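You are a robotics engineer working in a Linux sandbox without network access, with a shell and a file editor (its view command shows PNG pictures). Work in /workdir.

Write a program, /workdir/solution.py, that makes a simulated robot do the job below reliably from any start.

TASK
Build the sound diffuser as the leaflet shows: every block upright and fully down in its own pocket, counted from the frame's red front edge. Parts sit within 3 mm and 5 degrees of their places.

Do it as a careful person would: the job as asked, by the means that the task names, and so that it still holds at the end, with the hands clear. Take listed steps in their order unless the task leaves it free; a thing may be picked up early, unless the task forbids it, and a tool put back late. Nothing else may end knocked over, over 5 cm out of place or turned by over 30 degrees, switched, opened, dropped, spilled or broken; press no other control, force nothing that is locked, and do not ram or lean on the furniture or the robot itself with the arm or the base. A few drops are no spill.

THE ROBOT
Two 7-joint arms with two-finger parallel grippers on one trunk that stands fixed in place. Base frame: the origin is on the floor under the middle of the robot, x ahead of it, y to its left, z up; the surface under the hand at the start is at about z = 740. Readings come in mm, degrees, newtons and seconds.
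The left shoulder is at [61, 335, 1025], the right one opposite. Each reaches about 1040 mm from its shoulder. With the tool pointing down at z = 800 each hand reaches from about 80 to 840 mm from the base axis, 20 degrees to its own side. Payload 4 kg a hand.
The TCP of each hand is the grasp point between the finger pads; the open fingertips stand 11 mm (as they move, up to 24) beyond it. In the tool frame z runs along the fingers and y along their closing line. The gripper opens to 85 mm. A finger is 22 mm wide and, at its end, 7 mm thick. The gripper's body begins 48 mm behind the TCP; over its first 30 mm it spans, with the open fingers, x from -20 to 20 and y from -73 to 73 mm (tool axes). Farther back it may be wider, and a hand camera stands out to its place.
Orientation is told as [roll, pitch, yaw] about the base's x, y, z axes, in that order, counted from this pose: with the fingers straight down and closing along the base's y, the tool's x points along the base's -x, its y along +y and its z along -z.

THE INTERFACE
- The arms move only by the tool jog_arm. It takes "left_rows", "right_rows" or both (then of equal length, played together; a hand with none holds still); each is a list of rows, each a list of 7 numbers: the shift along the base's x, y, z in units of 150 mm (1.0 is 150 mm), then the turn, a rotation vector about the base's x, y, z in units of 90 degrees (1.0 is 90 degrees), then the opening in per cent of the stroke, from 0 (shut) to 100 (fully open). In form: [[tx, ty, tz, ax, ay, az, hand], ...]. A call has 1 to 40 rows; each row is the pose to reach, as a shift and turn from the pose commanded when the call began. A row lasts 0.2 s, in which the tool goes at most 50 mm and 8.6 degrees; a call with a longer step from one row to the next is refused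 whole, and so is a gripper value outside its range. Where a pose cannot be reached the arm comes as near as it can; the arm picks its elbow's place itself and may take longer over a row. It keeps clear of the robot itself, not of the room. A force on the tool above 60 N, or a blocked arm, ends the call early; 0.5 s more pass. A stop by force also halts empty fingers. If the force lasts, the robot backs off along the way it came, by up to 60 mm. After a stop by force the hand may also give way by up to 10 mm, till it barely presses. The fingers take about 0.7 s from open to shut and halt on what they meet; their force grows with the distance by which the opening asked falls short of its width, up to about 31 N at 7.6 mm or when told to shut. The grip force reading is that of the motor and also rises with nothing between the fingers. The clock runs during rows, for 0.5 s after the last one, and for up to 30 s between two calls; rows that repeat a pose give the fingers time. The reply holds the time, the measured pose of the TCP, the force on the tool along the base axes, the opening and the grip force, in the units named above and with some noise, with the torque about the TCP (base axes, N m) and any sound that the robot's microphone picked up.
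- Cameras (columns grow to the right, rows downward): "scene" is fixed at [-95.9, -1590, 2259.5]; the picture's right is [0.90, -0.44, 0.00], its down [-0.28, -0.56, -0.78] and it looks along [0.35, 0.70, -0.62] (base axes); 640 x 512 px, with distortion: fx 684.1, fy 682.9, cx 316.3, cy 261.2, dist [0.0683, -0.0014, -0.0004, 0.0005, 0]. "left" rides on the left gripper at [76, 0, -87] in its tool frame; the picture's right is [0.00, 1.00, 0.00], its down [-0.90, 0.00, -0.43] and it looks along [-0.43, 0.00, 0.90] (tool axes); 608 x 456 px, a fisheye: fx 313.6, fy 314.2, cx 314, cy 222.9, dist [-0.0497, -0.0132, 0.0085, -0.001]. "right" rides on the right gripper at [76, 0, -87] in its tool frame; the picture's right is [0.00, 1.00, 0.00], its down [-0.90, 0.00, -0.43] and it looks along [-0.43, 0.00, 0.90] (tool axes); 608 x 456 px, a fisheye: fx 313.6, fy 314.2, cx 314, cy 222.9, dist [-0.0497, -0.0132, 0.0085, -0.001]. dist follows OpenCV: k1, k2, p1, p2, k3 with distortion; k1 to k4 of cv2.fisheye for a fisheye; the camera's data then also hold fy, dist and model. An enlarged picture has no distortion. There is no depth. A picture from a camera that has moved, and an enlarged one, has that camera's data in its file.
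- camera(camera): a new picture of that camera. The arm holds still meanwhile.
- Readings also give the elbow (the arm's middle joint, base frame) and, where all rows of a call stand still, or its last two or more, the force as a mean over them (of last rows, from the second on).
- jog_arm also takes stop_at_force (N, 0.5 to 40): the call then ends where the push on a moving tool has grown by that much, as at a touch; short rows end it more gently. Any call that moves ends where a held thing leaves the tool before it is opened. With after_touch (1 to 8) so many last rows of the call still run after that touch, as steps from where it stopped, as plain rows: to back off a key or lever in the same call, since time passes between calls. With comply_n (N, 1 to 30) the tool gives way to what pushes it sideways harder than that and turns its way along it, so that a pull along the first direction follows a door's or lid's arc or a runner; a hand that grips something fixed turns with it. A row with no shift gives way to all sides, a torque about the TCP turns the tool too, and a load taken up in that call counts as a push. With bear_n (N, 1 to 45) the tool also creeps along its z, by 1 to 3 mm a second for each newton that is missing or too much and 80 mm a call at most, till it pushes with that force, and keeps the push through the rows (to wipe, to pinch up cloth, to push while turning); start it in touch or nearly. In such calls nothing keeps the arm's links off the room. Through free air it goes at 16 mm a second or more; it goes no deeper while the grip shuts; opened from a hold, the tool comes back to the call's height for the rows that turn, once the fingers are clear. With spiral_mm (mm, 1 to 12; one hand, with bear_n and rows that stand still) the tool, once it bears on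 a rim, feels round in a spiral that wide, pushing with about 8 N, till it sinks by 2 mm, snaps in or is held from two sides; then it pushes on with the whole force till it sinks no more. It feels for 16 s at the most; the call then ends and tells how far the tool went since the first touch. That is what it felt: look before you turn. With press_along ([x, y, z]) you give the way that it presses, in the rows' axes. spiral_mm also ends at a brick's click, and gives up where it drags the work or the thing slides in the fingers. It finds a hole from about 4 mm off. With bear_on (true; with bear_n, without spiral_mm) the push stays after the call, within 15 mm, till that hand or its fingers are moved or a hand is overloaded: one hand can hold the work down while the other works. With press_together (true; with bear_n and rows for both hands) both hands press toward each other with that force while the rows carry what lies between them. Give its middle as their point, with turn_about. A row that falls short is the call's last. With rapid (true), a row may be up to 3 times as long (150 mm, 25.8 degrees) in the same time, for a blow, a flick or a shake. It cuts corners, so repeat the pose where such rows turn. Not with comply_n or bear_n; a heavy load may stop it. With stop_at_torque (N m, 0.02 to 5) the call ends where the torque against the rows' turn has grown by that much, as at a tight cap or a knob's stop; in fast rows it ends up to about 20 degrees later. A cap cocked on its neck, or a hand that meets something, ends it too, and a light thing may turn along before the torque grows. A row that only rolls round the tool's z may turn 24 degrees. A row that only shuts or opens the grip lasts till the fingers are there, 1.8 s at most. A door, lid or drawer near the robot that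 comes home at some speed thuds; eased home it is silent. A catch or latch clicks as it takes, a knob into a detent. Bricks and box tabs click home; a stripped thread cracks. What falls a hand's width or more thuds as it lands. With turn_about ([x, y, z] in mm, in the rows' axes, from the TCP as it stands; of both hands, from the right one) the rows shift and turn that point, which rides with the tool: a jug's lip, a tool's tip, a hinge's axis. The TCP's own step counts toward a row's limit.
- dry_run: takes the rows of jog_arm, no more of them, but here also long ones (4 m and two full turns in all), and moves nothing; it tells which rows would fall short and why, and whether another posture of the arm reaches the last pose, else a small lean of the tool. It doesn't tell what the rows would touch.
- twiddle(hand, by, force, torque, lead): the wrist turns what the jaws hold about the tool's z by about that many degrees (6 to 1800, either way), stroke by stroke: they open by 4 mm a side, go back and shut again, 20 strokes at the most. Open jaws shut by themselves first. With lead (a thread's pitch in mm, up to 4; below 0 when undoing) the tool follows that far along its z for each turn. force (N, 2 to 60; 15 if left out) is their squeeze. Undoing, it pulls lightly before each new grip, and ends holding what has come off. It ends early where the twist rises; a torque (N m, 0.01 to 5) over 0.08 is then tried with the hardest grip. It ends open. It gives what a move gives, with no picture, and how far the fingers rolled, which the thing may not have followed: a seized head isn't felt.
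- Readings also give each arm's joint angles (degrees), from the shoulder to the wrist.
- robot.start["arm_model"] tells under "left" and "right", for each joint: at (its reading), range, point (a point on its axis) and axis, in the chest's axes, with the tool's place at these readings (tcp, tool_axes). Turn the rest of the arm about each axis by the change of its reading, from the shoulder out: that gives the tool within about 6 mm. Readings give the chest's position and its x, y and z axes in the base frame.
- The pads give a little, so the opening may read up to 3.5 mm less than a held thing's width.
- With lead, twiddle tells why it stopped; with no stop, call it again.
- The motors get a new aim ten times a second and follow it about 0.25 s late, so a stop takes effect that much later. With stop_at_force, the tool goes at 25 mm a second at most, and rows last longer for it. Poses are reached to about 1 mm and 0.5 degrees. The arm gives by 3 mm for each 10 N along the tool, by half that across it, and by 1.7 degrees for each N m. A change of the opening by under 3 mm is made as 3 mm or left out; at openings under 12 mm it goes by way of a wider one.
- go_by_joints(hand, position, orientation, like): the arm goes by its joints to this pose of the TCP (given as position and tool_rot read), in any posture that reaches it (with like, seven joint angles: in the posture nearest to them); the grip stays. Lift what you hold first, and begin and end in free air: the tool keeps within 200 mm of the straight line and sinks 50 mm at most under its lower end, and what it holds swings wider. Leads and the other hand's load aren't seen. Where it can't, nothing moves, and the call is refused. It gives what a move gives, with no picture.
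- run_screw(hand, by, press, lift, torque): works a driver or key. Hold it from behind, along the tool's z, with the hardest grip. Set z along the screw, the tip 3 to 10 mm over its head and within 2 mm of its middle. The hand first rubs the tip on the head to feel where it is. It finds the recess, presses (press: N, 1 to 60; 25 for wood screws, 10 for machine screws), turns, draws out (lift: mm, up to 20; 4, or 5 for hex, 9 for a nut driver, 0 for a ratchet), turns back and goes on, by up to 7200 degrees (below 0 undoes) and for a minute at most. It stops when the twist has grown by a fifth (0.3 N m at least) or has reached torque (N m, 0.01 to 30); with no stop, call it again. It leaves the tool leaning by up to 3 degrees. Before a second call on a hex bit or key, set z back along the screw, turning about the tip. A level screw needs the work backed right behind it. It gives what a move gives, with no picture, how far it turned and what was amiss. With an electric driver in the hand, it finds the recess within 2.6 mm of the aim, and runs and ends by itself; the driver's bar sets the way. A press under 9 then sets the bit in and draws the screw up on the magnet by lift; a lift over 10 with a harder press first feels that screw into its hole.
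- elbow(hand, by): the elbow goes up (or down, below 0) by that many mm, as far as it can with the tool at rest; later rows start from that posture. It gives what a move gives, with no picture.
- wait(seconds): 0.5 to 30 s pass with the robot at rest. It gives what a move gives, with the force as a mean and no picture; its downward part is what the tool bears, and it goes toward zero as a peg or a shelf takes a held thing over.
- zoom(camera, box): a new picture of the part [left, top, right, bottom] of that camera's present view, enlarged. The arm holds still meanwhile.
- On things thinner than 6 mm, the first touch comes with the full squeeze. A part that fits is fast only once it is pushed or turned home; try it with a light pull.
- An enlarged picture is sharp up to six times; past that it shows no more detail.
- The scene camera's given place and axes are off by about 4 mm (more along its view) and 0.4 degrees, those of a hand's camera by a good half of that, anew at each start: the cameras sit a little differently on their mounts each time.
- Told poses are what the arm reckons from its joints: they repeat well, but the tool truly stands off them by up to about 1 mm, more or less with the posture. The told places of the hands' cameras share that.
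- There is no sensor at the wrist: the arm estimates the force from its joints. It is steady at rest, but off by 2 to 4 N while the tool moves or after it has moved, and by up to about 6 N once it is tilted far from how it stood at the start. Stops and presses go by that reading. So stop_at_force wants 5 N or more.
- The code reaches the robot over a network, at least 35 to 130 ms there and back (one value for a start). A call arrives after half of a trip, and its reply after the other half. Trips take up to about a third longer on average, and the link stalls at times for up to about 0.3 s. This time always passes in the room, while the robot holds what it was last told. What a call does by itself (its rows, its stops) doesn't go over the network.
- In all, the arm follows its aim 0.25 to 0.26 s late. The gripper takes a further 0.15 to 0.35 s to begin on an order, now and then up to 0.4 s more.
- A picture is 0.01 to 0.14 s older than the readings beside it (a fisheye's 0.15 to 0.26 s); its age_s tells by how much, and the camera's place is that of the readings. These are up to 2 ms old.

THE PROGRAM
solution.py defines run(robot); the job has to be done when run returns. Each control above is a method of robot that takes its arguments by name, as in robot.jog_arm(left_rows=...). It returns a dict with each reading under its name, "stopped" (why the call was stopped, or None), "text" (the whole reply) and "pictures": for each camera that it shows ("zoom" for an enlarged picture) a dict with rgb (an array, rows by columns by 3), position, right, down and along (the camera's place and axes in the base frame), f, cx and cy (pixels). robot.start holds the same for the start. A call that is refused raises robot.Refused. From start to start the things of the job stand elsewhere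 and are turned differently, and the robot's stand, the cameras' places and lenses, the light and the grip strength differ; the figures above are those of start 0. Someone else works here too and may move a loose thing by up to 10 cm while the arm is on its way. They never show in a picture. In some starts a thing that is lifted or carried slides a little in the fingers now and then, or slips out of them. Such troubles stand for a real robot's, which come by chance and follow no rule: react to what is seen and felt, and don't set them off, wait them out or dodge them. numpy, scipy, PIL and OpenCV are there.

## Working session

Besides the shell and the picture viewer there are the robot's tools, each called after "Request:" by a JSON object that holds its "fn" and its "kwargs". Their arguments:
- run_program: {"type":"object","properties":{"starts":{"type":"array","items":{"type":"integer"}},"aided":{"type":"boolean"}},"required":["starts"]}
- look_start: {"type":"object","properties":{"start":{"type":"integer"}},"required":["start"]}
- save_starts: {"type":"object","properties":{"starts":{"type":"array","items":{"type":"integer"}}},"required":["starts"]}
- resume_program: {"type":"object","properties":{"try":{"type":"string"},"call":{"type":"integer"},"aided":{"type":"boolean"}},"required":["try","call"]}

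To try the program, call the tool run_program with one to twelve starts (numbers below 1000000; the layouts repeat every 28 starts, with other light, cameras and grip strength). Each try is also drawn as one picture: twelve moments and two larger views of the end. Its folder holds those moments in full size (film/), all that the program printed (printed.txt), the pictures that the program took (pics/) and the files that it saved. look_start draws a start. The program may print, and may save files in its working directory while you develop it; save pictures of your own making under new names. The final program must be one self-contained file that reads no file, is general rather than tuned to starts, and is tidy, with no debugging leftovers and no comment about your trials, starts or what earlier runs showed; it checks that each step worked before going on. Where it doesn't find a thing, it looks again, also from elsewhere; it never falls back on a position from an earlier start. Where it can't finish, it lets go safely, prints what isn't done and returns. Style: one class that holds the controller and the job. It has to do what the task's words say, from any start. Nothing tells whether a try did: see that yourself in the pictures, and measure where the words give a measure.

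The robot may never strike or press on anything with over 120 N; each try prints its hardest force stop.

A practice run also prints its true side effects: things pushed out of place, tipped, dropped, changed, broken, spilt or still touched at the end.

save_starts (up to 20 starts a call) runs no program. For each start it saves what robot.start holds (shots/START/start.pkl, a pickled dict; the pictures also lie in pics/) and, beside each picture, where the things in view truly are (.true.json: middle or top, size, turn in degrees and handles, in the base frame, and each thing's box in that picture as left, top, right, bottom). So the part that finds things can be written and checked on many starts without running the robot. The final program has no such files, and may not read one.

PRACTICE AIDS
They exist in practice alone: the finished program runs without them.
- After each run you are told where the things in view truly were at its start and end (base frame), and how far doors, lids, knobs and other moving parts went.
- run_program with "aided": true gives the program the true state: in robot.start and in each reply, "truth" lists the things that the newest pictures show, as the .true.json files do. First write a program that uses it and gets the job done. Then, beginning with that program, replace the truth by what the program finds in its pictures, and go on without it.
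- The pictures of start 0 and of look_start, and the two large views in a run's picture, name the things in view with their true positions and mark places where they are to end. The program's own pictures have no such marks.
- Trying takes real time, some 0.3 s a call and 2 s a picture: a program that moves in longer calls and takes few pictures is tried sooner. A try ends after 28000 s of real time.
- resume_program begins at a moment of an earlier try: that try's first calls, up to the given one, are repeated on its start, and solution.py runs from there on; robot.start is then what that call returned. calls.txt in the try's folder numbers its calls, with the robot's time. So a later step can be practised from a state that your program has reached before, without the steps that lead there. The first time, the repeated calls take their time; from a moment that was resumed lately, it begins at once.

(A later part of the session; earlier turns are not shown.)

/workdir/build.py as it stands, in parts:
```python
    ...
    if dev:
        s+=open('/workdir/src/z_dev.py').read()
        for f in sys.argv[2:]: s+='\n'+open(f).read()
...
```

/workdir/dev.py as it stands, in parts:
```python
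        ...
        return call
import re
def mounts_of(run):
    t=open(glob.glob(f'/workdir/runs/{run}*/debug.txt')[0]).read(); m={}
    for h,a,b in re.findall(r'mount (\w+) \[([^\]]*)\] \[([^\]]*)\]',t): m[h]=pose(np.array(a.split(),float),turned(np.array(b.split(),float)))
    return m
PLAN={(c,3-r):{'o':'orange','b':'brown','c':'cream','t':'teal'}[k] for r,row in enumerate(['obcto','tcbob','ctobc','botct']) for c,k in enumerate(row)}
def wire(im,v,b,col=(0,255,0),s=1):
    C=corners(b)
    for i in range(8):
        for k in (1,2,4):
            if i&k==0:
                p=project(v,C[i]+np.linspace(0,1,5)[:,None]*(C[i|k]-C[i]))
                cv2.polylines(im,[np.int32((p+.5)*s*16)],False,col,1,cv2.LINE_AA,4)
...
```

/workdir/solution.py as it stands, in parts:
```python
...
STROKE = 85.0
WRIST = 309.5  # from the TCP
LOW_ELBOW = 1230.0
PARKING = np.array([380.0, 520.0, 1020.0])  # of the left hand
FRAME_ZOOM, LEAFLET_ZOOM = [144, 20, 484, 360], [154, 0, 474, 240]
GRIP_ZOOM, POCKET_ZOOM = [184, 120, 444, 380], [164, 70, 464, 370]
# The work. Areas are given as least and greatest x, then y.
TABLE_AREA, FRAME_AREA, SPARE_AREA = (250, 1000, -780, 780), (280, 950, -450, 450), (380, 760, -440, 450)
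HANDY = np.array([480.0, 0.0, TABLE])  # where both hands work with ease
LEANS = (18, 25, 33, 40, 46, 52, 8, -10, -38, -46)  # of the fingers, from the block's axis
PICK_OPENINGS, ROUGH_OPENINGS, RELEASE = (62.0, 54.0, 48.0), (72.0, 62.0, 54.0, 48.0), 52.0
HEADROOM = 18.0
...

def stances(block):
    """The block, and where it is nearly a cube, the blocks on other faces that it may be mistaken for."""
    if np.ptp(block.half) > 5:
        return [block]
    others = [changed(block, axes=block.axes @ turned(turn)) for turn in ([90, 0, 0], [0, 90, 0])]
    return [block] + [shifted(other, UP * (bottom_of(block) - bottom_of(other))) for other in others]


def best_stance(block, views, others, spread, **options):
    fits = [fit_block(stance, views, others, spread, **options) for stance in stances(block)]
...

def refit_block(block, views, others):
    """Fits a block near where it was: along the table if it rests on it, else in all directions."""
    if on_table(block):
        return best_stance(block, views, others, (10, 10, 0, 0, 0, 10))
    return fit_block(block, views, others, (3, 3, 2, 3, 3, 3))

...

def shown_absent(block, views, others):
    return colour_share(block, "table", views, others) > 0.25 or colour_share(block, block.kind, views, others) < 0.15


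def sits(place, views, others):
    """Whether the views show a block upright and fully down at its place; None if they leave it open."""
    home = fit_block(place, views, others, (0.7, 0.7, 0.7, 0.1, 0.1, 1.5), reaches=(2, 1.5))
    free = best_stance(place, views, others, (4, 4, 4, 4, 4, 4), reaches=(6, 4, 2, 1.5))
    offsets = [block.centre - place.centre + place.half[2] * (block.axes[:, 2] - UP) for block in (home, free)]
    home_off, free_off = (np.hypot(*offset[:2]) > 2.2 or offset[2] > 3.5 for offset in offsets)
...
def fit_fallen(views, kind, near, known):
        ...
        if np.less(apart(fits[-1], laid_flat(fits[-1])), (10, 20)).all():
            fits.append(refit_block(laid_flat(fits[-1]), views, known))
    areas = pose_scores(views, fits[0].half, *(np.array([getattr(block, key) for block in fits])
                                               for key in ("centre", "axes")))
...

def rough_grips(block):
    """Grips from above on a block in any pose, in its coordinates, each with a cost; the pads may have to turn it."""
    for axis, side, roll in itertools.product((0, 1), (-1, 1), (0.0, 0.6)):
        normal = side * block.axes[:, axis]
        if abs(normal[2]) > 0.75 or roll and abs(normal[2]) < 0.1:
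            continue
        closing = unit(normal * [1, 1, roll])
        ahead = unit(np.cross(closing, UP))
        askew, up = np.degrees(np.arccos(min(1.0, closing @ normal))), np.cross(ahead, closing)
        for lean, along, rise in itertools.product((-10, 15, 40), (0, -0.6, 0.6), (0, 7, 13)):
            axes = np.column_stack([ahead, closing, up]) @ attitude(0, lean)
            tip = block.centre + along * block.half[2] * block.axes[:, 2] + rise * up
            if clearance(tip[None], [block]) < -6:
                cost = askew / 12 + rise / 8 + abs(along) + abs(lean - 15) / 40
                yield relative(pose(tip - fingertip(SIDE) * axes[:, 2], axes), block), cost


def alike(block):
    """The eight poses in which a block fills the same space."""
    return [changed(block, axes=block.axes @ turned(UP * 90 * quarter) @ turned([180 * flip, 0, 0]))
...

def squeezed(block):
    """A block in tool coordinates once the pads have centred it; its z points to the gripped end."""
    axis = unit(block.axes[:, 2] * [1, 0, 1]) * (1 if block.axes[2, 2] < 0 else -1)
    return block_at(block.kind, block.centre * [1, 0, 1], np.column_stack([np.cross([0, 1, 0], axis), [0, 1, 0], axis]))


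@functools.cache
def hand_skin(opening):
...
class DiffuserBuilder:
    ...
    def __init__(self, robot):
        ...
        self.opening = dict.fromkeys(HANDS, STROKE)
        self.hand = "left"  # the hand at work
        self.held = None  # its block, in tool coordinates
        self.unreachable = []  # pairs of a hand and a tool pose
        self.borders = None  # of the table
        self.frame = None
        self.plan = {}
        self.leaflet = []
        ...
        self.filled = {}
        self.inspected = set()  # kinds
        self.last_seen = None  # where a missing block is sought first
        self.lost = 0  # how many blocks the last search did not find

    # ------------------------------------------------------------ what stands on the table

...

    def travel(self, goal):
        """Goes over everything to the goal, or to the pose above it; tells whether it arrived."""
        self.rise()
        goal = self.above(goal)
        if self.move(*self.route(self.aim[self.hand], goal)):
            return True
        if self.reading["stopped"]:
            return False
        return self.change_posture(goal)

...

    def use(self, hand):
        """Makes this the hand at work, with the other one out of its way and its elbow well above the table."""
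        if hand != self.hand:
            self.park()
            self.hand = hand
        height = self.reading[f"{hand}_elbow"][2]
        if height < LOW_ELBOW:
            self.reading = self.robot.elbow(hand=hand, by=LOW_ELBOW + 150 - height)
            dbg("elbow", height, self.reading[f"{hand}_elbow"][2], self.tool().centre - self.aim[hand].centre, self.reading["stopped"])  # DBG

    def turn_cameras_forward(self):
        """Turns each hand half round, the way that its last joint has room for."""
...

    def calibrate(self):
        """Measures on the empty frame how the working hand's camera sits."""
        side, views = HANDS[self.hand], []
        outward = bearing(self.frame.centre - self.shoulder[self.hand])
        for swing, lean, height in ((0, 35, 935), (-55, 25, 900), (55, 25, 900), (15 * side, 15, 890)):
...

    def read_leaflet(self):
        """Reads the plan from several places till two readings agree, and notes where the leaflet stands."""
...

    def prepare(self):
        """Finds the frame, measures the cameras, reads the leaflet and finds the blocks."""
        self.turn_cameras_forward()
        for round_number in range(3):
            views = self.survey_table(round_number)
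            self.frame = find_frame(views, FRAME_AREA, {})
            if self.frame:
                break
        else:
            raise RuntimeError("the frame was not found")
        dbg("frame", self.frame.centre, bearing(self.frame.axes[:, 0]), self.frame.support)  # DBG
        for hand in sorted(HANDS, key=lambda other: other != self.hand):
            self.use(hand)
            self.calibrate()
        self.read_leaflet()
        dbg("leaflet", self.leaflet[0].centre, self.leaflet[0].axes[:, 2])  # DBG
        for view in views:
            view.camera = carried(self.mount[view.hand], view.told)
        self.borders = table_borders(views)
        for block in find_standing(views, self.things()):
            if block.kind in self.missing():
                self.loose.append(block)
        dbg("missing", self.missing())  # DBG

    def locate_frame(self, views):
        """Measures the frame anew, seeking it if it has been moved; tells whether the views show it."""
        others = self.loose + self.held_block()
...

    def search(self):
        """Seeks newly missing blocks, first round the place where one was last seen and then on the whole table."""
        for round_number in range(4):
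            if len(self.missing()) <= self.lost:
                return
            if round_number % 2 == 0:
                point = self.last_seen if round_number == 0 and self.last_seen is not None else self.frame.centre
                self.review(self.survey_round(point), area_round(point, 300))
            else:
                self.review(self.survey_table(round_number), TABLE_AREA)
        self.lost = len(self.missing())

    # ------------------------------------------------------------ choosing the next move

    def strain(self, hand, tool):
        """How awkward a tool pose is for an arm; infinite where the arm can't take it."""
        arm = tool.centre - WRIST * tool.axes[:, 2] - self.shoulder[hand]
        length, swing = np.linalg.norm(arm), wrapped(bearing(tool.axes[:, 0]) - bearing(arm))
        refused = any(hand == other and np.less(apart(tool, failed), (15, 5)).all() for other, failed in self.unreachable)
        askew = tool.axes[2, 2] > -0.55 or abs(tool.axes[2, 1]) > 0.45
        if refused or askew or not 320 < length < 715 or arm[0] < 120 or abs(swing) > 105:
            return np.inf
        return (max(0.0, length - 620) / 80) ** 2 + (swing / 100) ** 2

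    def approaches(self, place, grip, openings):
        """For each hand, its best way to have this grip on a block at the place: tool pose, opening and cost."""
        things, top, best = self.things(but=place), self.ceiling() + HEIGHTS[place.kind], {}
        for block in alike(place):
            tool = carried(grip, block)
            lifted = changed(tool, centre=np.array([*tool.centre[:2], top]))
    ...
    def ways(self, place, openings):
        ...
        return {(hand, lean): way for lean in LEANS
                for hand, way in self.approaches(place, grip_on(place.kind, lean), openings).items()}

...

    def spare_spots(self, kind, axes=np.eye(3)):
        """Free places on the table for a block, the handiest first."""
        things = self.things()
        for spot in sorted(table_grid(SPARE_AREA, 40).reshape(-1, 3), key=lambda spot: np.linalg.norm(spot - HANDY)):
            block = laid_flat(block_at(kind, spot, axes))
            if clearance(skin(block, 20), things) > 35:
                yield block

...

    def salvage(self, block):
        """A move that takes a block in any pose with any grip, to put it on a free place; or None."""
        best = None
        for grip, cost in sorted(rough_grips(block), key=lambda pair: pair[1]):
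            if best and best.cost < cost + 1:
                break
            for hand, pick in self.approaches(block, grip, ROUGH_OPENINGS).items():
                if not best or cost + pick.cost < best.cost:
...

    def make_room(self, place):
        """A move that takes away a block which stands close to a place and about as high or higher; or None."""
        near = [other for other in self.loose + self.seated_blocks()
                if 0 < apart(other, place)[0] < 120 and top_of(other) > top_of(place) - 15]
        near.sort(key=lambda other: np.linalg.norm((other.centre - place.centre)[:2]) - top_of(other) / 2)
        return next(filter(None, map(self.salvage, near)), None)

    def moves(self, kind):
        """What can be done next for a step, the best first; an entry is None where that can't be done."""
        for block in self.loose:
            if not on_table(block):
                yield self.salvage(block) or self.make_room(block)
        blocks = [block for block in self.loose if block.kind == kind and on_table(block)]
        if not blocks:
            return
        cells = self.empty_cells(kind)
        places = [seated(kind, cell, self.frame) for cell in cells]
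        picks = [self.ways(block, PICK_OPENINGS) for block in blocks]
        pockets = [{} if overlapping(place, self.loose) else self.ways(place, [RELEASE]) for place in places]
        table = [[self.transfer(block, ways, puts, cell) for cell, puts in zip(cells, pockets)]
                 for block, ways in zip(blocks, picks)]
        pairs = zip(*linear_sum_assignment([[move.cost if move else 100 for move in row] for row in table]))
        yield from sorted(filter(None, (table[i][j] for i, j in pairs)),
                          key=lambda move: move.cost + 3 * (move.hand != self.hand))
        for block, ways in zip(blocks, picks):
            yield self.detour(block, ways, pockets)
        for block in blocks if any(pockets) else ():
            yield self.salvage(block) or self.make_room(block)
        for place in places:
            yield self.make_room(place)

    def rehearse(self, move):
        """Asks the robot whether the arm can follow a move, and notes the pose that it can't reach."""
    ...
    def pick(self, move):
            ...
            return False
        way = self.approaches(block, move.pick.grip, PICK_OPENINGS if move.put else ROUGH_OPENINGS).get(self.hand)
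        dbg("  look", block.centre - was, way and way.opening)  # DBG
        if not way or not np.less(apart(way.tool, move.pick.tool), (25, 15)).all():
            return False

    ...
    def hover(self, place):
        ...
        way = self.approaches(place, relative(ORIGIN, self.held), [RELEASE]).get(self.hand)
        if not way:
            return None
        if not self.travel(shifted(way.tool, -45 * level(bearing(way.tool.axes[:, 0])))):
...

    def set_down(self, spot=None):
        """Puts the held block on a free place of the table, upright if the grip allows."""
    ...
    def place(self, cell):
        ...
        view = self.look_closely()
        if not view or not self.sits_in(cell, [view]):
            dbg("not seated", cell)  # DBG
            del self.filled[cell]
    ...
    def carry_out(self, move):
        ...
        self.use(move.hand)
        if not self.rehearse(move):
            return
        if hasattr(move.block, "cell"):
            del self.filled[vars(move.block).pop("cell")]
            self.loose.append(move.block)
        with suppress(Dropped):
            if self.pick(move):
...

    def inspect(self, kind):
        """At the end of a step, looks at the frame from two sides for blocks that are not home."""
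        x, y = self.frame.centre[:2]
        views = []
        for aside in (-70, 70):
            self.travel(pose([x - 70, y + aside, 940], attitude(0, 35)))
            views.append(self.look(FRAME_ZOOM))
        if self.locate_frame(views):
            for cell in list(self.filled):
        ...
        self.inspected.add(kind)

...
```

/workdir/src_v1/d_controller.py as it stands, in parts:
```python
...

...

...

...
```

View /workdir/tmp/a.png

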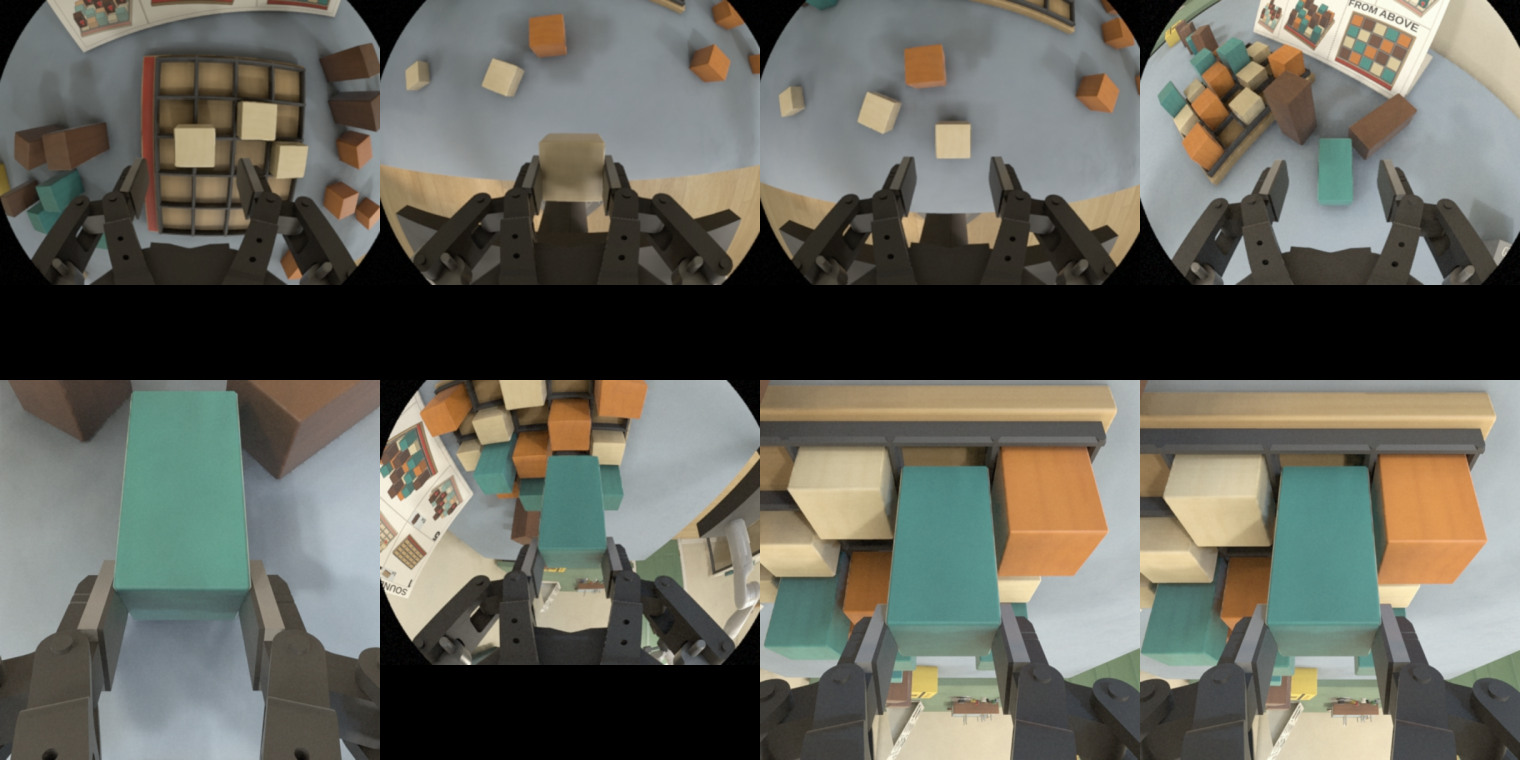

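```bash
cd /workdir && rm -rf src_v2 && cp -r src src_v2 && python3 - <<'E'
import re
def sub(path, old, new, count=1):
    s=open(path).read(); assert s.count(old)>=1,(path,old); assert count!=1 or s.count(old)==1,(path,old,s.count(old)); open(path,'w').write(s.replace(old,new))
def fn(path, name, new, indent=''):
    s=open(path).read()
    m=re.search(rf'^{indent}def {name}\(.*?(?=^{indent}def |^{indent}@|^{indent}# ----|^[a-z#@]|\Z)' if indent else rf'^def {name}\(.*?(?=^def |^@|^# ----|^class |\Z)', s, re.S|re.M); assert m,name
    tail=re.search(r'\n*\Z',m.group(0)).group(0)
    open(path,'w').write(s[:m.start()]+(new.strip('\n')+tail if new else '')+s[m.end():])
open('/workdir/edit.py','w').write('''import re
A,B,C,D=[f'/workdir/src/{n}.py' for n in ('a_geometry','b_vision','c_planning','d_controller')]
def sub(path, old, new):
    s=open(path).read(); assert s.count(old)==1,(path,old,s.count(old)); open(path,'w').write(s.replace(old,new))
def fn(path, name, new):
    s=open(path).read(); ind='    ' if path==D else ''
    m=re.search(rf'^{ind}def {name}\\(.*?(?=^{ind}def |^{ind}@|^{ind}# ----|^[a-z#@]|\\Z)', s, re.S|re.M); assert m,name
    tail=re.search(r'\\n*\\Z',m.group(0)).group(0)
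    open(path,'w').write(s[:m.start()]+(new.strip('\\n')+tail if new else '')+s[m.end():])
''')
E
cat > tmp/e1.py <<'E'
import sys; sys.path.insert(0,'/workdir')
from edit import *
sub(A,'''WRIST = 309.5  # from the TCP
LOW_ELBOW = 1230.0
PARKING = np.array([380.0, 520.0, 1020.0])  # of the left hand
''','''UPPER_ARM, FOREARM, WRIST = 421.0, 314.0, 309.5  # the last is counted to the TCP
POSTURE = (-10.0, 15.0, 0.0, 100.0, 0.0, 40.0, 0.0)  # joint angles with the elbow up and the camera ahead
LEEWAY = (120.0, 75.0, 80.0, 180.0, 90.0, 60.0, 135.0)  # beyond which an arm counts as wound up
READY, PARKING = np.array([500.0, 420.0, 1040.0]), np.array([430.0, 600.0, 1020.0])  # of the left hand
''')
sub(A,'(380, 760, -440, 450)','(380, 760, -400, 401)')
sub(A,'LEANS = (18, 25, 33, 40, 46, 52, 8, -10, -38, -46)','LEANS = (18, 25, 33, 40, 46, 52, 8, -10)')
sub(A,'(62.0, 54.0, 48.0), (72.0, 62.0, 54.0, 48.0), 52.0','(62.0, 54.0, 48.0), (72.0, 62.0, 54.0, 48.0, STROKE), 52.0')

# vision
fn(B,'stances','''
def stances(block):
    """The block, and where it is nearly a cube, the blocks on other faces that it may be mistaken for."""
    if np.ptp(block.half) > 5:
        return [block]
    others = [changed(block, axes=block.axes @ turned(turn)) for turn in ([90, 0, 0], [0, 90, 0])]
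    return [block] + [shifted(other, UP * (bottom_of(block) - bottom_of(other))) for other in others]
''')
fn(B,'best_stance','')
fn(B,'refit_block','''
def refit_block(block, views, others):
    """Fits a block near where it was: along the table if it rests on it, else in all directions."""
    return fit_block(block, views, others, (10, 10, 0, 0, 0, 10) if on_table(block) else (3, 3, 2, 3, 3, 3))
''')
fn(B,'shown_absent','''
def shown_absent(block, views, others):
    """Whether the views show something else in a block's place. Cream in the shade can't be told from bare wood."""
    return (colour_share(block, "table", views, others) > 0.25
            or block.kind != "cream" and colour_share(block, block.kind, views, others) < 0.15)
''')
sub(B,'''    free = best_stance(place, views, others, (4, 4, 4, 4, 4, 4), reaches=(6, 4, 2, 1.5))
''','''    free = max((fit_block(stance, views, others, (4,) * 6, reaches=(6, 4, 2, 1.5)) for stance in stances(place)),
               key=lambda block: block.support)
''')
sub(B,'''            fits.append(refit_block(laid_flat(fits[-1]), views, known))
''','''            fits += [refit_block(stance, views, known) for stance in stances(laid_flat(fits[-1]))]
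''')

# planning
fn(C,'grip_on','''
def turns_of(grip):
    """A grip from each of the eight sides from which a block looks the same."""
    return [changed(carried(grip, side), cost=0.0) for side in alike(ORIGIN)]


@functools.cache
def end_grips(kind, lean):
    """The tool's poses in the coordinates of a block whose end it grips, shallow enough to clear lower blocks."""
    axes = attitude(0, lean)
    depth = 18 - 10 * abs(axes[0, 2])
    tip = np.array([depth / 2 * np.tan(np.radians(lean)), 0, HEIGHTS[kind] / 2 - depth])
    return turns_of(pose(tip - fingertip(SIDE) * axes[:, 2], axes))


def can_stand_up(grip):
    """Whether a tool that holds a block so has a lean that the arm can take when the block is upright."""
    lean = np.degrees(np.arctan2(grip.axes[2, 0] * -np.sign(grip.axes[2, 2]), abs(grip.axes[2, 2])))
    return -40 < lean < 62
''')
fn(C,'rough_grips','''
def rough_grips(block):
    """Grips from above on a block in any pose, in its coordinates, the cheapest first; the pads may have to turn it."""
    grips = []
    for axis, side, skew, roll in itertools.product((0, 1), (-1, 1), (0, -18, 18, -33, 33), (0, -12, 12, -24, 24)):
        normal = side * block.axes[:, axis]
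        turn = turned(UP * (bearing(normal) + 90 + skew)) @ turned([roll, 0, 0])
        askew = np.degrees(np.arccos(min(1.0, -turn[:, 1] @ normal)))
        if askew > 35:
            continue
        for lean, along, rise in itertools.product((-32, 0, 15, 40, 56), np.linspace(-0.75, 0.75, 7), (0, 7, 13)):
            axes = turn @ attitude(0, lean)
            tip = block.centre + along * block.half[2] * block.axes[:, 2] + rise * turn[:, 2]
            if clearance(tip[None], [block]) < -6:
                grip = relative(pose(tip - fingertip(SIDE) * axes[:, 2], axes), block)
                grip.cost = askew / 8 + rise / 8 + abs(along) + abs(lean - 15) / 40 + 4 * (not can_stand_up(grip))
                grips.append(grip)
    return sorted(grips, key=lambda grip: grip.cost)
''')
fn(C,'squeezed','''
def squeezed(block):
    """A block in tool coordinates once the pads have centred it and lie flat on it; its z points to the hand."""
    normal = block.axes[:, np.abs(block.axes[1]).argmax()]
    turn = Rotation.align_vectors([[0, np.sign(normal[1]), 0]], [normal])[0].as_matrix()
    return nearest_alike(block_at(block.kind, block.centre * [1, 0, 1], turn @ block.axes), attitude(0, 0))
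''')

# controller
sub(D,'''        self.borders = None  # of the table
''','''        self.borders = None  # of the table
        self.spots = []  # where nothing but blocks or the frame may stand on the table
''')
sub(D,'''        self.inspected = set()  # kinds
''','''        self.inspected = set()  # kinds
        self.doubted = []  # cells whose block is sought because the pictures did not bear it out
        self.hemmed = None  # the loose block for which room is being made
        self.emptied = set()  # cells whose block has been taken out to make room
''')
fn(D,'travel','''
    def travel(self, goal):
        """Goes over everything to the goal, or to the pose above it; tells whether it arrived."""
        self.rise()
        goal = self.above(goal)
        if self.move(*self.route(self.aim[self.hand], goal)):
            return True
        return not self.reading["stopped"] and self.straighten() and self.move(*self.route(self.aim[self.hand], goal))
''')
fn(D,'change_posture','''
    def straighten(self):
        """Draws the hand back and up, and takes the arm by its joints to its plain posture; tells whether it could."""
        self.rise()
        x, y, z = self.aim[self.hand].centre
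        self.move(changed(self.aim[self.hand], centre=np.array([min(x, READY[0] + 60), y, max(z, READY[2] - 40)])))
        if self.tool().centre[2] < self.above(self.tool()).centre[2] - 5:
            return False
        goal = pose(READY * [1, HANDS[self.hand], 1], attitude(0, 20))
        angles = Rotation.from_matrix(goal.axes @ TOOL_AT_ZERO).as_euler("xyz", degrees=True)
        was = self.reading[f"{self.hand}_joint angles"]  # DBG
        try:
            reply = self.robot.go_by_joints(hand=self.hand, position=goal.centre.tolist(), orientation=angles.tolist(),
                                            like=list(POSTURE))
        except self.robot.Refused:
            dbg("straighten refused", was)  # DBG
            return False
        dbg("straighten", self.hand, np.int32(was), np.int32(reply[f"{self.hand}_joint angles"]))  # DBG
        return self.note(reply, goal)
''')
fn(D,'use','''
    def use(self, hand):
        """Makes this the hand at work, with the other one out of its way and its arm not wound up."""
        if hand != self.hand:
            self.park()
            self.hand = hand
        angles = np.array(self.reading[f"{hand}_joint angles"])
        if (np.abs(angles - POSTURE) > LEEWAY).any() or min(angles[1], angles[5]) < -12:
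            self.straighten()
''')
fn(D,'turn_cameras_forward','''
    def rehearse(self, *tools):
        """Tells whether the arm can come down to these poses in turn, if need be after straightening it."""
        for straightened in (False, True):
            path = [self.aim[self.hand]]
            for tool in tools:
                high = changed(tool, centre=np.array([*tool.centre[:2], self.ceiling() + max(HEIGHTS.values()) / 2]))
                path += [*line(path[-1], high, 150)[::-3][::-1], tool, high]
                reply = self.robot.dry_run(**self.rows(path[1:]))
                if f"{self.hand} hand would fall short" in reply:
                    dbg("rehearse", reply["text"][:150], tool.centre, bearing(tool.axes[:, 0]))  # DBG
                    break
            else:
                return True
            if not straightened:
                self.straighten()
        self.unreachable.append((self.hand, tool))
        return False
''')
s=open(D).read(); i=s.rindex('    def rehearse('); j=s.index('    # ----',i); open(D,'w').write(s[:i]+s[j:])
sub(D,'''        """Measures on the empty frame how the working hand's camera sits."""
        side, views = HANDS[self.hand], []
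''','''        """Measures on the empty frame how a hand's camera sits; tells whether all views agree on the frame."""
        self.use(hand)
        side, views = HANDS[hand], []
''')
sub(D,'def calibrate(self):','def calibrate(self, hand):')
s=open(D).read(); i=s.index('    def calibrate('); j=s.index('    def read_leaflet'); open(D,'w').write(s[:i]+s[i:j].replace('self.hand','hand').rstrip('\n')+'''
        supports = [fit_frame(self.frame, {}, [view], [], spread=(0,) * 6, reaches=(1.5,)).support for view in views]
        dbg("  supports", np.array(supports))  # DBG
        return min(supports) > 0.3

'''+s[j:])
fn(D,'prepare','''
    def prepare(self):
        """Finds the frame, measures the cameras, reads the leaflet, and finds the blocks and the spare places."""
        for self.hand in HANDS:
            self.straighten()
        for round_number in range(3):
            views = self.survey_table(round_number)
            self.frame = find_frame(views, FRAME_AREA, {})
            dbg("frame", self.frame and (self.frame.centre, bearing(self.frame.axes[:, 0]), self.frame.support))  # DBG
            if self.frame and all(map(self.calibrate, sorted(HANDS, key=lambda hand: hand != self.hand))):
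                break
        else:
            raise RuntimeError("the frame was not found")
        self.read_leaflet()
        dbg("leaflet", self.leaflet[0].centre, self.leaflet[0].axes[:, 2])  # DBG
        for view in views:
            view.camera = carried(self.mount[view.hand], view.told)
        self.borders = table_borders(views)
        for block in find_standing(views, self.things()):
            if block.kind in self.missing():
                self.loose.append(block)
        for spot in sorted(table_grid(SPARE_AREA, 50).reshape(-1, 3), key=lambda spot: np.linalg.norm(spot - HANDY)):
            if not colour_share(pose(spot, np.eye(3), half=np.array([50, 50, 0])), "table", views, self.things()) < 0.75:
                self.spots.append(spot)
        dbg("missing", self.missing(), len(self.spots))  # DBG
''')
fn(D,'search','''
    def search(self):
        """Seeks newly missing blocks, first round the place where one was last seen and then on the whole table.

        A block that was merely doubted and turns up nowhere else is taken to be in its pocket.
        """
        for round_number in range(4):
            if len(self.missing()) <= self.lost:
                break
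            if round_number % 2 == 0:
                point = self.last_seen if round_number == 0 and self.last_seen is not None else self.frame.centre
                self.review(self.survey_round(point), area_round(point, 300))
            else:
                self.review(self.survey_table(round_number), TABLE_AREA)
        for cell in self.doubted:
            if self.plan[cell] in self.missing():
                self.filled[cell] = self.plan[cell]
        self.doubted, self.lost = [], len(self.missing())
''')
fn(D,'strain','''
    def strain(self, hand, tool):
        """How awkward a tool pose is for an arm with its elbow up; infinite where the arm can't take it."""
        arm = tool.centre - WRIST * tool.axes[:, 2] - self.shoulder[hand]
        length, swing = np.linalg.norm(arm), wrapped(bearing(tool.axes[:, 0]) - bearing(arm))
        askew = tool.axes[2, 2] > -0.45 or abs(tool.axes[2, 1]) > 0.45
        if askew or not 320 < length < 715 or arm[0] < 120 or abs(swing) > 105:
            return np.inf
        dip = np.arccos((FOREARM ** 2 + length ** 2 - UPPER_ARM ** 2) / (2 * FOREARM * length)) - np.arcsin(arm[2] / length)
        bend = np.degrees(np.arccos((level(bearing(arm)) * np.cos(dip) - UP * np.sin(dip)) @ tool.axes[:, 2]))
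        if bend > 103 or any(hand == other and np.less(apart(tool, failed), (15, 5)).all()
                             for other, failed in self.unreachable):
            return np.inf
        return (max(0.0, length - 620) / 80) ** 2 + (swing / 100) ** 2 + (max(0.0, bend - 75) / 20) ** 2
''')
fn(D,'approaches','''
    def approaches(self, place, grips, openings):
        """For each hand, the best of these grips on a block at the place, with its tool pose, opening and cost."""
        things, top, best = self.things(but=place), self.ceiling() + HEIGHTS[place.kind], {}
        for grip in grips:
            if any(way.cost < grip.cost for way in best.values()):
                break
            tool = carried(grip, place)
            lifted = changed(tool, centre=np.array([*tool.centre[:2], top]))
            strains = {hand: self.strain(hand, tool) + self.strain(hand, lifted) for hand in HANDS}
            shut = hand_clearance(tool, SIDE, things) if min(strains.values()) < np.inf else 0
            for opening in openings if shut > 2 else ():
                room = min(shut, hand_clearance(tool, opening, things + [place]))
                for hand, strain in strains.items():
                    cost = grip.cost + strain + 6 / room if room > 2 else np.inf
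                    if cost < (best[hand].cost if hand in best else np.inf):
                        best[hand] = SimpleNamespace(tool=tool, grip=grip, opening=opening, cost=cost)
                if room >= min(shut, 10):
                    break
        return best
''')
sub(D,'self.approaches(place, grip_on(place.kind, lean), openings)','self.approaches(place, end_grips(place.kind, lean), openings)')
fn(D,'spare_spots','''
    def spare_spots(self, kind, axes=np.eye(3)):
        """A block at each free place on the table, the handiest first."""
        things = self.things()
        blocks = (laid_flat(block_at(kind, spot, axes)) for spot in self.spots)
        return (block for block in blocks if clearance(skin(block, 20), things) > 35)
''')
fn(D,'salvage','''
    def salvage(self, block):
        """A move that takes a block in any pose with any grip, to put it on a free place; or None."""
        moves = [SimpleNamespace(block=block, hand=hand, pick=pick, put=None, cell=None, spot=None, cost=pick.cost)
                 for hand, pick in self.approaches(block, rough_grips(block), ROUGH_OPENINGS).items()]
        return min(moves, key=lambda move: move.cost, default=None)
''')
fn(D,'make_room','''
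    def make_room(self, place):
        """A move that takes away a block which stands close to a place and about as high or higher; or None."""
        self.hemmed, points = place, skin(place, 10)
        near = [other for other in self.loose + [block for block in self.seated_blocks() if block.cell not in self.emptied]
                if other is not place and clearance(points, [other]) < 65 and top_of(other) > top_of(place) - 15]
        near.sort(key=lambda other: clearance(points, [other]) - top_of(other) / 3)
        return next(filter(None, map(self.salvage, near)), None)
''')
fn(D,'moves','''
    def moves(self, kind):
        """What can be done next for a step, the best first; an entry is None where that can't be done."""
        for block in self.loose:
            if block is self.hemmed or not on_table(block):
                yield self.salvage(block) or self.make_room(block)
        blocks = [block for block in self.loose if block.kind == kind and on_table(block)]
        if not blocks:
            return
        cells = self.empty_cells(kind)
        places = [seated(kind, cell, self.frame) for cell in cells]
        picks = [self.ways(block, PICK_OPENINGS) if tilt_of(block) < 45 else {} for block in blocks]
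        pockets = [{} if overlapping(place, self.loose) else self.ways(place, [RELEASE]) for place in places]
        table = [[self.transfer(block, ways, puts, cell) for cell, puts in zip(cells, pockets)]
                 for block, ways in zip(blocks, picks)]
        pairs = zip(*linear_sum_assignment([[move.cost if move else 100 for move in row] for row in table]))
        yield from sorted(filter(None, (table[i][j] for i, j in pairs)),
                          key=lambda move: move.cost + 3 * (move.hand != self.hand))
        for block, ways in zip(blocks, picks):
            yield self.detour(block, ways, pockets)
        for block in blocks if any(pockets) else ():
            yield self.salvage(block) or self.make_room(block)
        for place, puts in zip(places, pockets):
            yield None if puts else self.make_room(place)
''')
sub(D,'''        way = self.approaches(block, move.pick.grip, PICK_OPENINGS if move.put else ROUGH_OPENINGS).get(self.hand)
''','''        way = self.approaches(block, [move.pick.grip], PICK_OPENINGS if move.put else ROUGH_OPENINGS).get(self.hand)
''')
sub(D,'''        if not way or not np.less(apart(way.tool, move.pick.tool), (25, 15)).all():
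''','''        if not way:
''')
fn(D,'hover','''
    def way_to(self, place):
        """The best approach by which the working hand brings its block to a place, or None."""
        return self.approaches(place, turns_of(relative(ORIGIN, self.held)), [RELEASE]).get(self.hand)

    def hover(self, place):
        """Takes the held block to just short of a place, so that the camera sees it; returns the view, or None."""
        way = self.way_to(place)
        if not way:
            return None
        if not self.travel(shifted(way.tool, -45 * level(bearing(way.tool.axes[:, 0])))):
            self.unreachable.append((self.hand, way.tool))
            return None
        return self.look()
''')
fn(D,'set_down','''
    def resting_places(self):
        """Free places for the held block: where it stands upright, then where it lies ready to be stood up."""
        for turns in ([[0, 0, 0]], [[0, 90, 0], [90, 0, 0]]):
            options = [(way.cost + np.linalg.norm(spot.centre - HANDY) / 200, spot) for turn in turns
                       for spot in self.spare_spots(self.held.kind, turned(turn)) if (way := self.way_to(spot))]
            spots = [spot for _, spot in sorted(options, key=lambda option: option[0])[:8]]
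            yield from (spot for spot in spots if (move := self.salvage(spot)) and can_stand_up(move.pick.grip))
        yield from spots

    def set_down(self, spot=None):
        """Puts the held block on this or another free place of the table, and measures it there."""
        for spot in itertools.chain([spot] if spot else [], self.resting_places()):
            way = self.way_to(spot)
            if way and self.rehearse(way.tool) and self.travel(way.tool) and self.feel(shifted(way.tool, -3 * UP)) < 18:
                dbg("  set down", spot.centre, tilt_of(spot), self.tool().centre[2] - way.tool.centre[2], round(np.degrees(np.arcsin(way.tool.axes[2, 0]))), round(bearing(way.tool.axes[:, 0])))  # DBG
                self.release()
                self.loose.append(spot)
                self.rise()
                self.track(spot, [self.look()], closely=True)
                return
        raise RuntimeError("no free place was reached to put a block down")
''')
sub(D,'''        if not view or not self.sits_in(cell, [view]):
''','''        if view and self.sits_in(cell, [view]) is False:
''')
sub(D,'''        if not self.rehearse(move):
            return
        if hasattr(move.block, "cell"):
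            del self.filled[vars(move.block).pop("cell")]
            self.loose.append(move.block)
''','''        if not self.rehearse(*(way.tool for way in (move.pick, move.put) if way)):
            return
        if cell := vars(move.block).pop("cell", None):
            del self.filled[cell]
            self.emptied.add(cell)
            self.loose.append(move.block)
''')
fn(D,'inspect','''
    def inspect(self, kind):
        """At the end of a step, looks at the frame from three places for blocks that are not home."""
        x, y = self.frame.centre[:2]
        views = []
        for back, aside, lean in ((150, -60, 25), (150, 60, 25), (60, 0, 30)):
            self.travel(pose([x - back, y + aside, 975], attitude(0, lean)))
            views.append(self.look(FRAME_ZOOM))
        for cell in list(self.filled) if self.locate_frame(views) else ():
            home = self.sits_in(cell, views)
            if home is False or home is None and self.plan[cell] == kind:
                dbg("unseated", cell, home)  # DBG
                self.last_seen = seated(self.filled.pop(cell), cell, self.frame).centre
                self.doubted += [cell] if home is None else []
        self.inspected.add(kind)
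''')
sub('/workdir/src/z_dev.py','LIMIT, SEARCHES = 1300, 8','LIMIT, SEARCHES = 1800, 20')
E
python3 tmp/e1.py && python3 build.py dev && python3 -m pyflakes solution.py 2>&1 | head; grep -n "grip_on\|best_stance\|LOW_ELBOW\|change_posture" solution.py
```

```text
1647 lines
python3.13: No module named pyflakes
```

```bash
cd /workdir && cat > tmp/e2.py <<'E'
import sys; sys.path.insert(0,'/workdir')
from edit import *
fn(D,'rehearse','''
    def rehearse(self, *ways):
        """Tells whether the arm can follow these approaches in turn, if need be after straightening it."""
        for straightened in (False, True):
            path = [self.aim[self.hand]]
            for way in ways:
                path += [*line(path[-1], way.high, 150)[::-3][::-1], way.tool, way.high]
                reply = self.robot.dry_run(**self.rows(path[1:]))
                if "row" in str(reply.get(f"{self.hand} hand would fall short")):
                    dbg("rehearse", reply["text"][:150], way.tool.centre, bearing(way.tool.axes[:, 0]))  # DBG
                    break
            else:
                return True
            if not straightened:
                self.straighten()
        self.unreachable.append((self.hand, way.tool))
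        return False
''')
sub(D,'self.rehearse(way.tool)','self.rehearse(way)')
sub(D,'self.rehearse(*(way.tool for way in (move.pick, move.put) if way))','self.rehearse(*filter(None, (move.pick, move.put)))')
sub(D,'''        things, top, best = self.things(but=place), self.ceiling() + HEIGHTS[place.kind], {}
''','''        things, lift, best = self.things(but=place), UP * (self.ceiling() - bottom_of(place)), {}
''')
sub(D,'''            lifted = changed(tool, centre=np.array([*tool.centre[:2], top]))
            strains = {hand: self.strain(hand, tool) + self.strain(hand, lifted) for hand in HANDS}
''','''            high = shifted(tool, lift)
            strains = {hand: self.strain(hand, tool) + self.strain(hand, high) for hand in HANDS}
''')
sub(D,'SimpleNamespace(tool=tool, grip=grip,','SimpleNamespace(tool=tool, high=high, grip=grip,')
E
python3 tmp/e2.py && cat >> dev.py <<'E'
def builder(run,frame,filled=None,leaflet=None):
    L=load(run,0); b=DiffuserBuilder(Replay(L)); b.frame=frame; b.plan=PLAN; b.filled=dict(filled or {})
    if leaflet is not None:
        n=unit(np.array([-.85,-.03,.52])); r=unit(np.cross(UP,n)); b.leaflet=[carried(slab(*LEAFLET),pose(ORIGIN.centre,np.column_stack([r,np.cross(n,r),n])))]; b.leaflet[0].centre=np.array(leaflet,float)
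    b.spots=sorted(table_grid(SPARE_AREA,50).reshape(-1,3),key=lambda s:np.linalg.norm(s-HANDY)); return b
def show(way): t=way.tool; return f"cost {way.cost:.1f} op {way.opening} pitch {np.degrees(np.arcsin(t.axes[2,0])):.0f} roll {np.degrees(np.arcsin(t.axes[2,1])):.0f} head {bearing(t.axes[:,0]):.0f} at {t.centre} stand {can_stand_up(way.grip)}"
E
cat > tmp/t32.py <<'E'
exec(open('/workdir/dev.py').read())
fr=pose([706.5,-107,740],turned(UP*-76.7)); filled={c:k for c,k in PLAN.items() if c!=(1,3)}
b=builder('010_start6',fr,filled,[978.6,-151.2,866.8])
for c,yaw in (((923,125),35),((923,125),90),((923,125),0),((923,125),-50),((900,250),90),((850,-400),80),((500,100),10),((500,100),90),((420,-500),30)):
    blk=block_at('brown',[*c,760],turned(UP*yaw)@turned([0,90,0])); b.loose=[blk]; b.held=None
    t=time.time(); m=b.salvage(blk); print(c,yaw,round(time.time()-t,1),m and (m.hand,show(m.pick)))
    if m:
        b.hand=m.hand; b.loose=[]; b.held=squeezed(relative(blk,m.pick.tool)); b.reading={**b.reading}; t=time.time()
        s=next(b.resting_places(),None); print('     ->',round(time.time()-t,1),s and (s.centre,round(tilt_of(s)),show(b.way_to(s))))
E
python3 tmp/t32.py
```

```text
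(923, 125) 35 1.7 ('right', 'cost 5.2 op 48.0 pitch 56 roll 0 head 35 at [887.3  100.   779.54] stand True')
     -> 2.9 (array([ 380., -150.,  790.]), 0, 'cost 1.7 op 52.0 pitch -34 roll -0 head 90 at [ 380.   -130.46  833.59] stand True')
(923, 125) 90 2.1 ('left', 'cost 13.5 op 85.0 pitch 54 roll -12 head -74 at [910.69 164.17 772.26] stand False')
     -> 2.9 (array([380., 150., 790.]), 0, 'cost 1.8 op 52.0 pitch -38 roll 0 head -90 at [380.   137.85 828.87] stand True')
(923, 125) 0 0.3 ('left', 'cost 1.8 op 72.0 pitch 56 roll 0 head 0 at [904.41 125.   772.54] stand True')
     -> 2.9 (array([380., 150., 790.]), 0, 'cost 2.2 op 52.0 pitch -34 roll -0 head -90 at [380.   137.46 808.59] stand True')
(923, 125) -50 0.7 ('left', 'cost 3.5 op 72.0 pitch 56 roll 0 head -50 at [894.98 158.39 772.54] stand True')
     -> 3.0 (array([380., 150., 790.]), 0, 'cost 1.7 op 52.0 pitch -34 roll -0 head -90 at [380.   137.46 833.59] stand True')
(900, 250) 90 2.0 ('left', 'cost 9.9 op 85.0 pitch 56 roll 0 head -57 at [889.88 290.59 772.54] stand True')
     -> 2.9 (array([380., 150., 790.]), 0, 'cost 1.7 op 52.0 pitch -34 roll 0 head -90 at [380.   137.46 829.55] stand True')
(850, -400) 80 3.1 ('right', 'cost 7.8 op 85.0 pitch -31 roll -12 head -111 at [ 840.93 -408.63  778.6 ] stand True')
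     -> 2.7 (array([480.,   0., 790.]), 0, 'cost 1.9 op 52.0 pitch 60 roll -0 head -0 at [460.6   -0.   801.24] stand True')
(500, 100) 10 0.4 ('right', 'cost 2.2 op 85.0 pitch 56 roll 0 head 10 at [481.7   96.77 772.54] stand True')
     -> 3.0 (array([ 380., -150.,  790.]), 0, 'cost 2.1 op 52.0 pitch -34 roll -0 head 90 at [ 380.   -137.46  808.59] stand True')
(500, 100) 90 0.8 ('left', 'cost 2.5 op 72.0 pitch -32 roll 0 head -90 at [500.    88.12 779.01] stand True')
     -> 2.5 (array([530.,  50., 790.]), 0, 'cost 1.6 op 52.0 pitch 58 roll -0 head -0 at [510.99  50.   801.88] stand True')
(420, -500) 30 0.4 ('right', 'cost 2.0 op 72.0 pitch -32 roll 0 head 30 at [ 430.29 -494.06  779.01] stand True')
     -> 3.0 (array([480.,   0., 790.]), 0, 'cost 1.9 op 52.0 pitch 58 roll -0 head 0 at [460.99   0.   801.88] stand True')
```

```bash
cd /workdir && python3 build.py dev && cat > show.sh <<'E'
#!/bin/bash
# condensed debug log: only what is out of the ordinary
grep -v -E '^(\[[0-9]+\])*  (look|width|grip|slide|hover|low|insert 0 0 gap -?[0-2]\.)' runs/$1*/debug.txt | grep -v -E '^ +(File|self|\^|~|try|return|if|for)' | grep -v -E '  seat .* (0\.[5-9][0-9]?|1\.0) [0-9]+ free' | grep -v -E 'mount|plan \(|^leaflet|^missing \[\]$' | sed -E 's/^(\[[0-9]+\])*(\[[0-9]+\])/\2/; s/stopped in row [0-9]+ \((left|right) hand\): the force on the tool changed by as [a-z]*/touch/; s/np.float[0-9]*//g; s/ +/ /g; s/([0-9]\.[0-9])[0-9]+/\1/g' | grep -v 'the held thing left' | python3 -c "
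import sys,re
out=[];prev=None
for l in sys.stdin:
    l=l.rstrip()[:170]
    normal=re.match(r'(\[\d+\])?\d+ \w+ \[.*-> \(',l)
    if normal and prev is not None and '$2'=='': prev=l; continue
    if prev is not None and not normal: print(prev)
    if normal and '$2'!='': print(l); continue
    prev=l if normal else None
    if not normal: print(l)
if prev: print(prev)
"; tail -3 runs/$1*/printed.txt | cut -c1-200
E
chmod +x show.sh
```

```text
1646 lines
```

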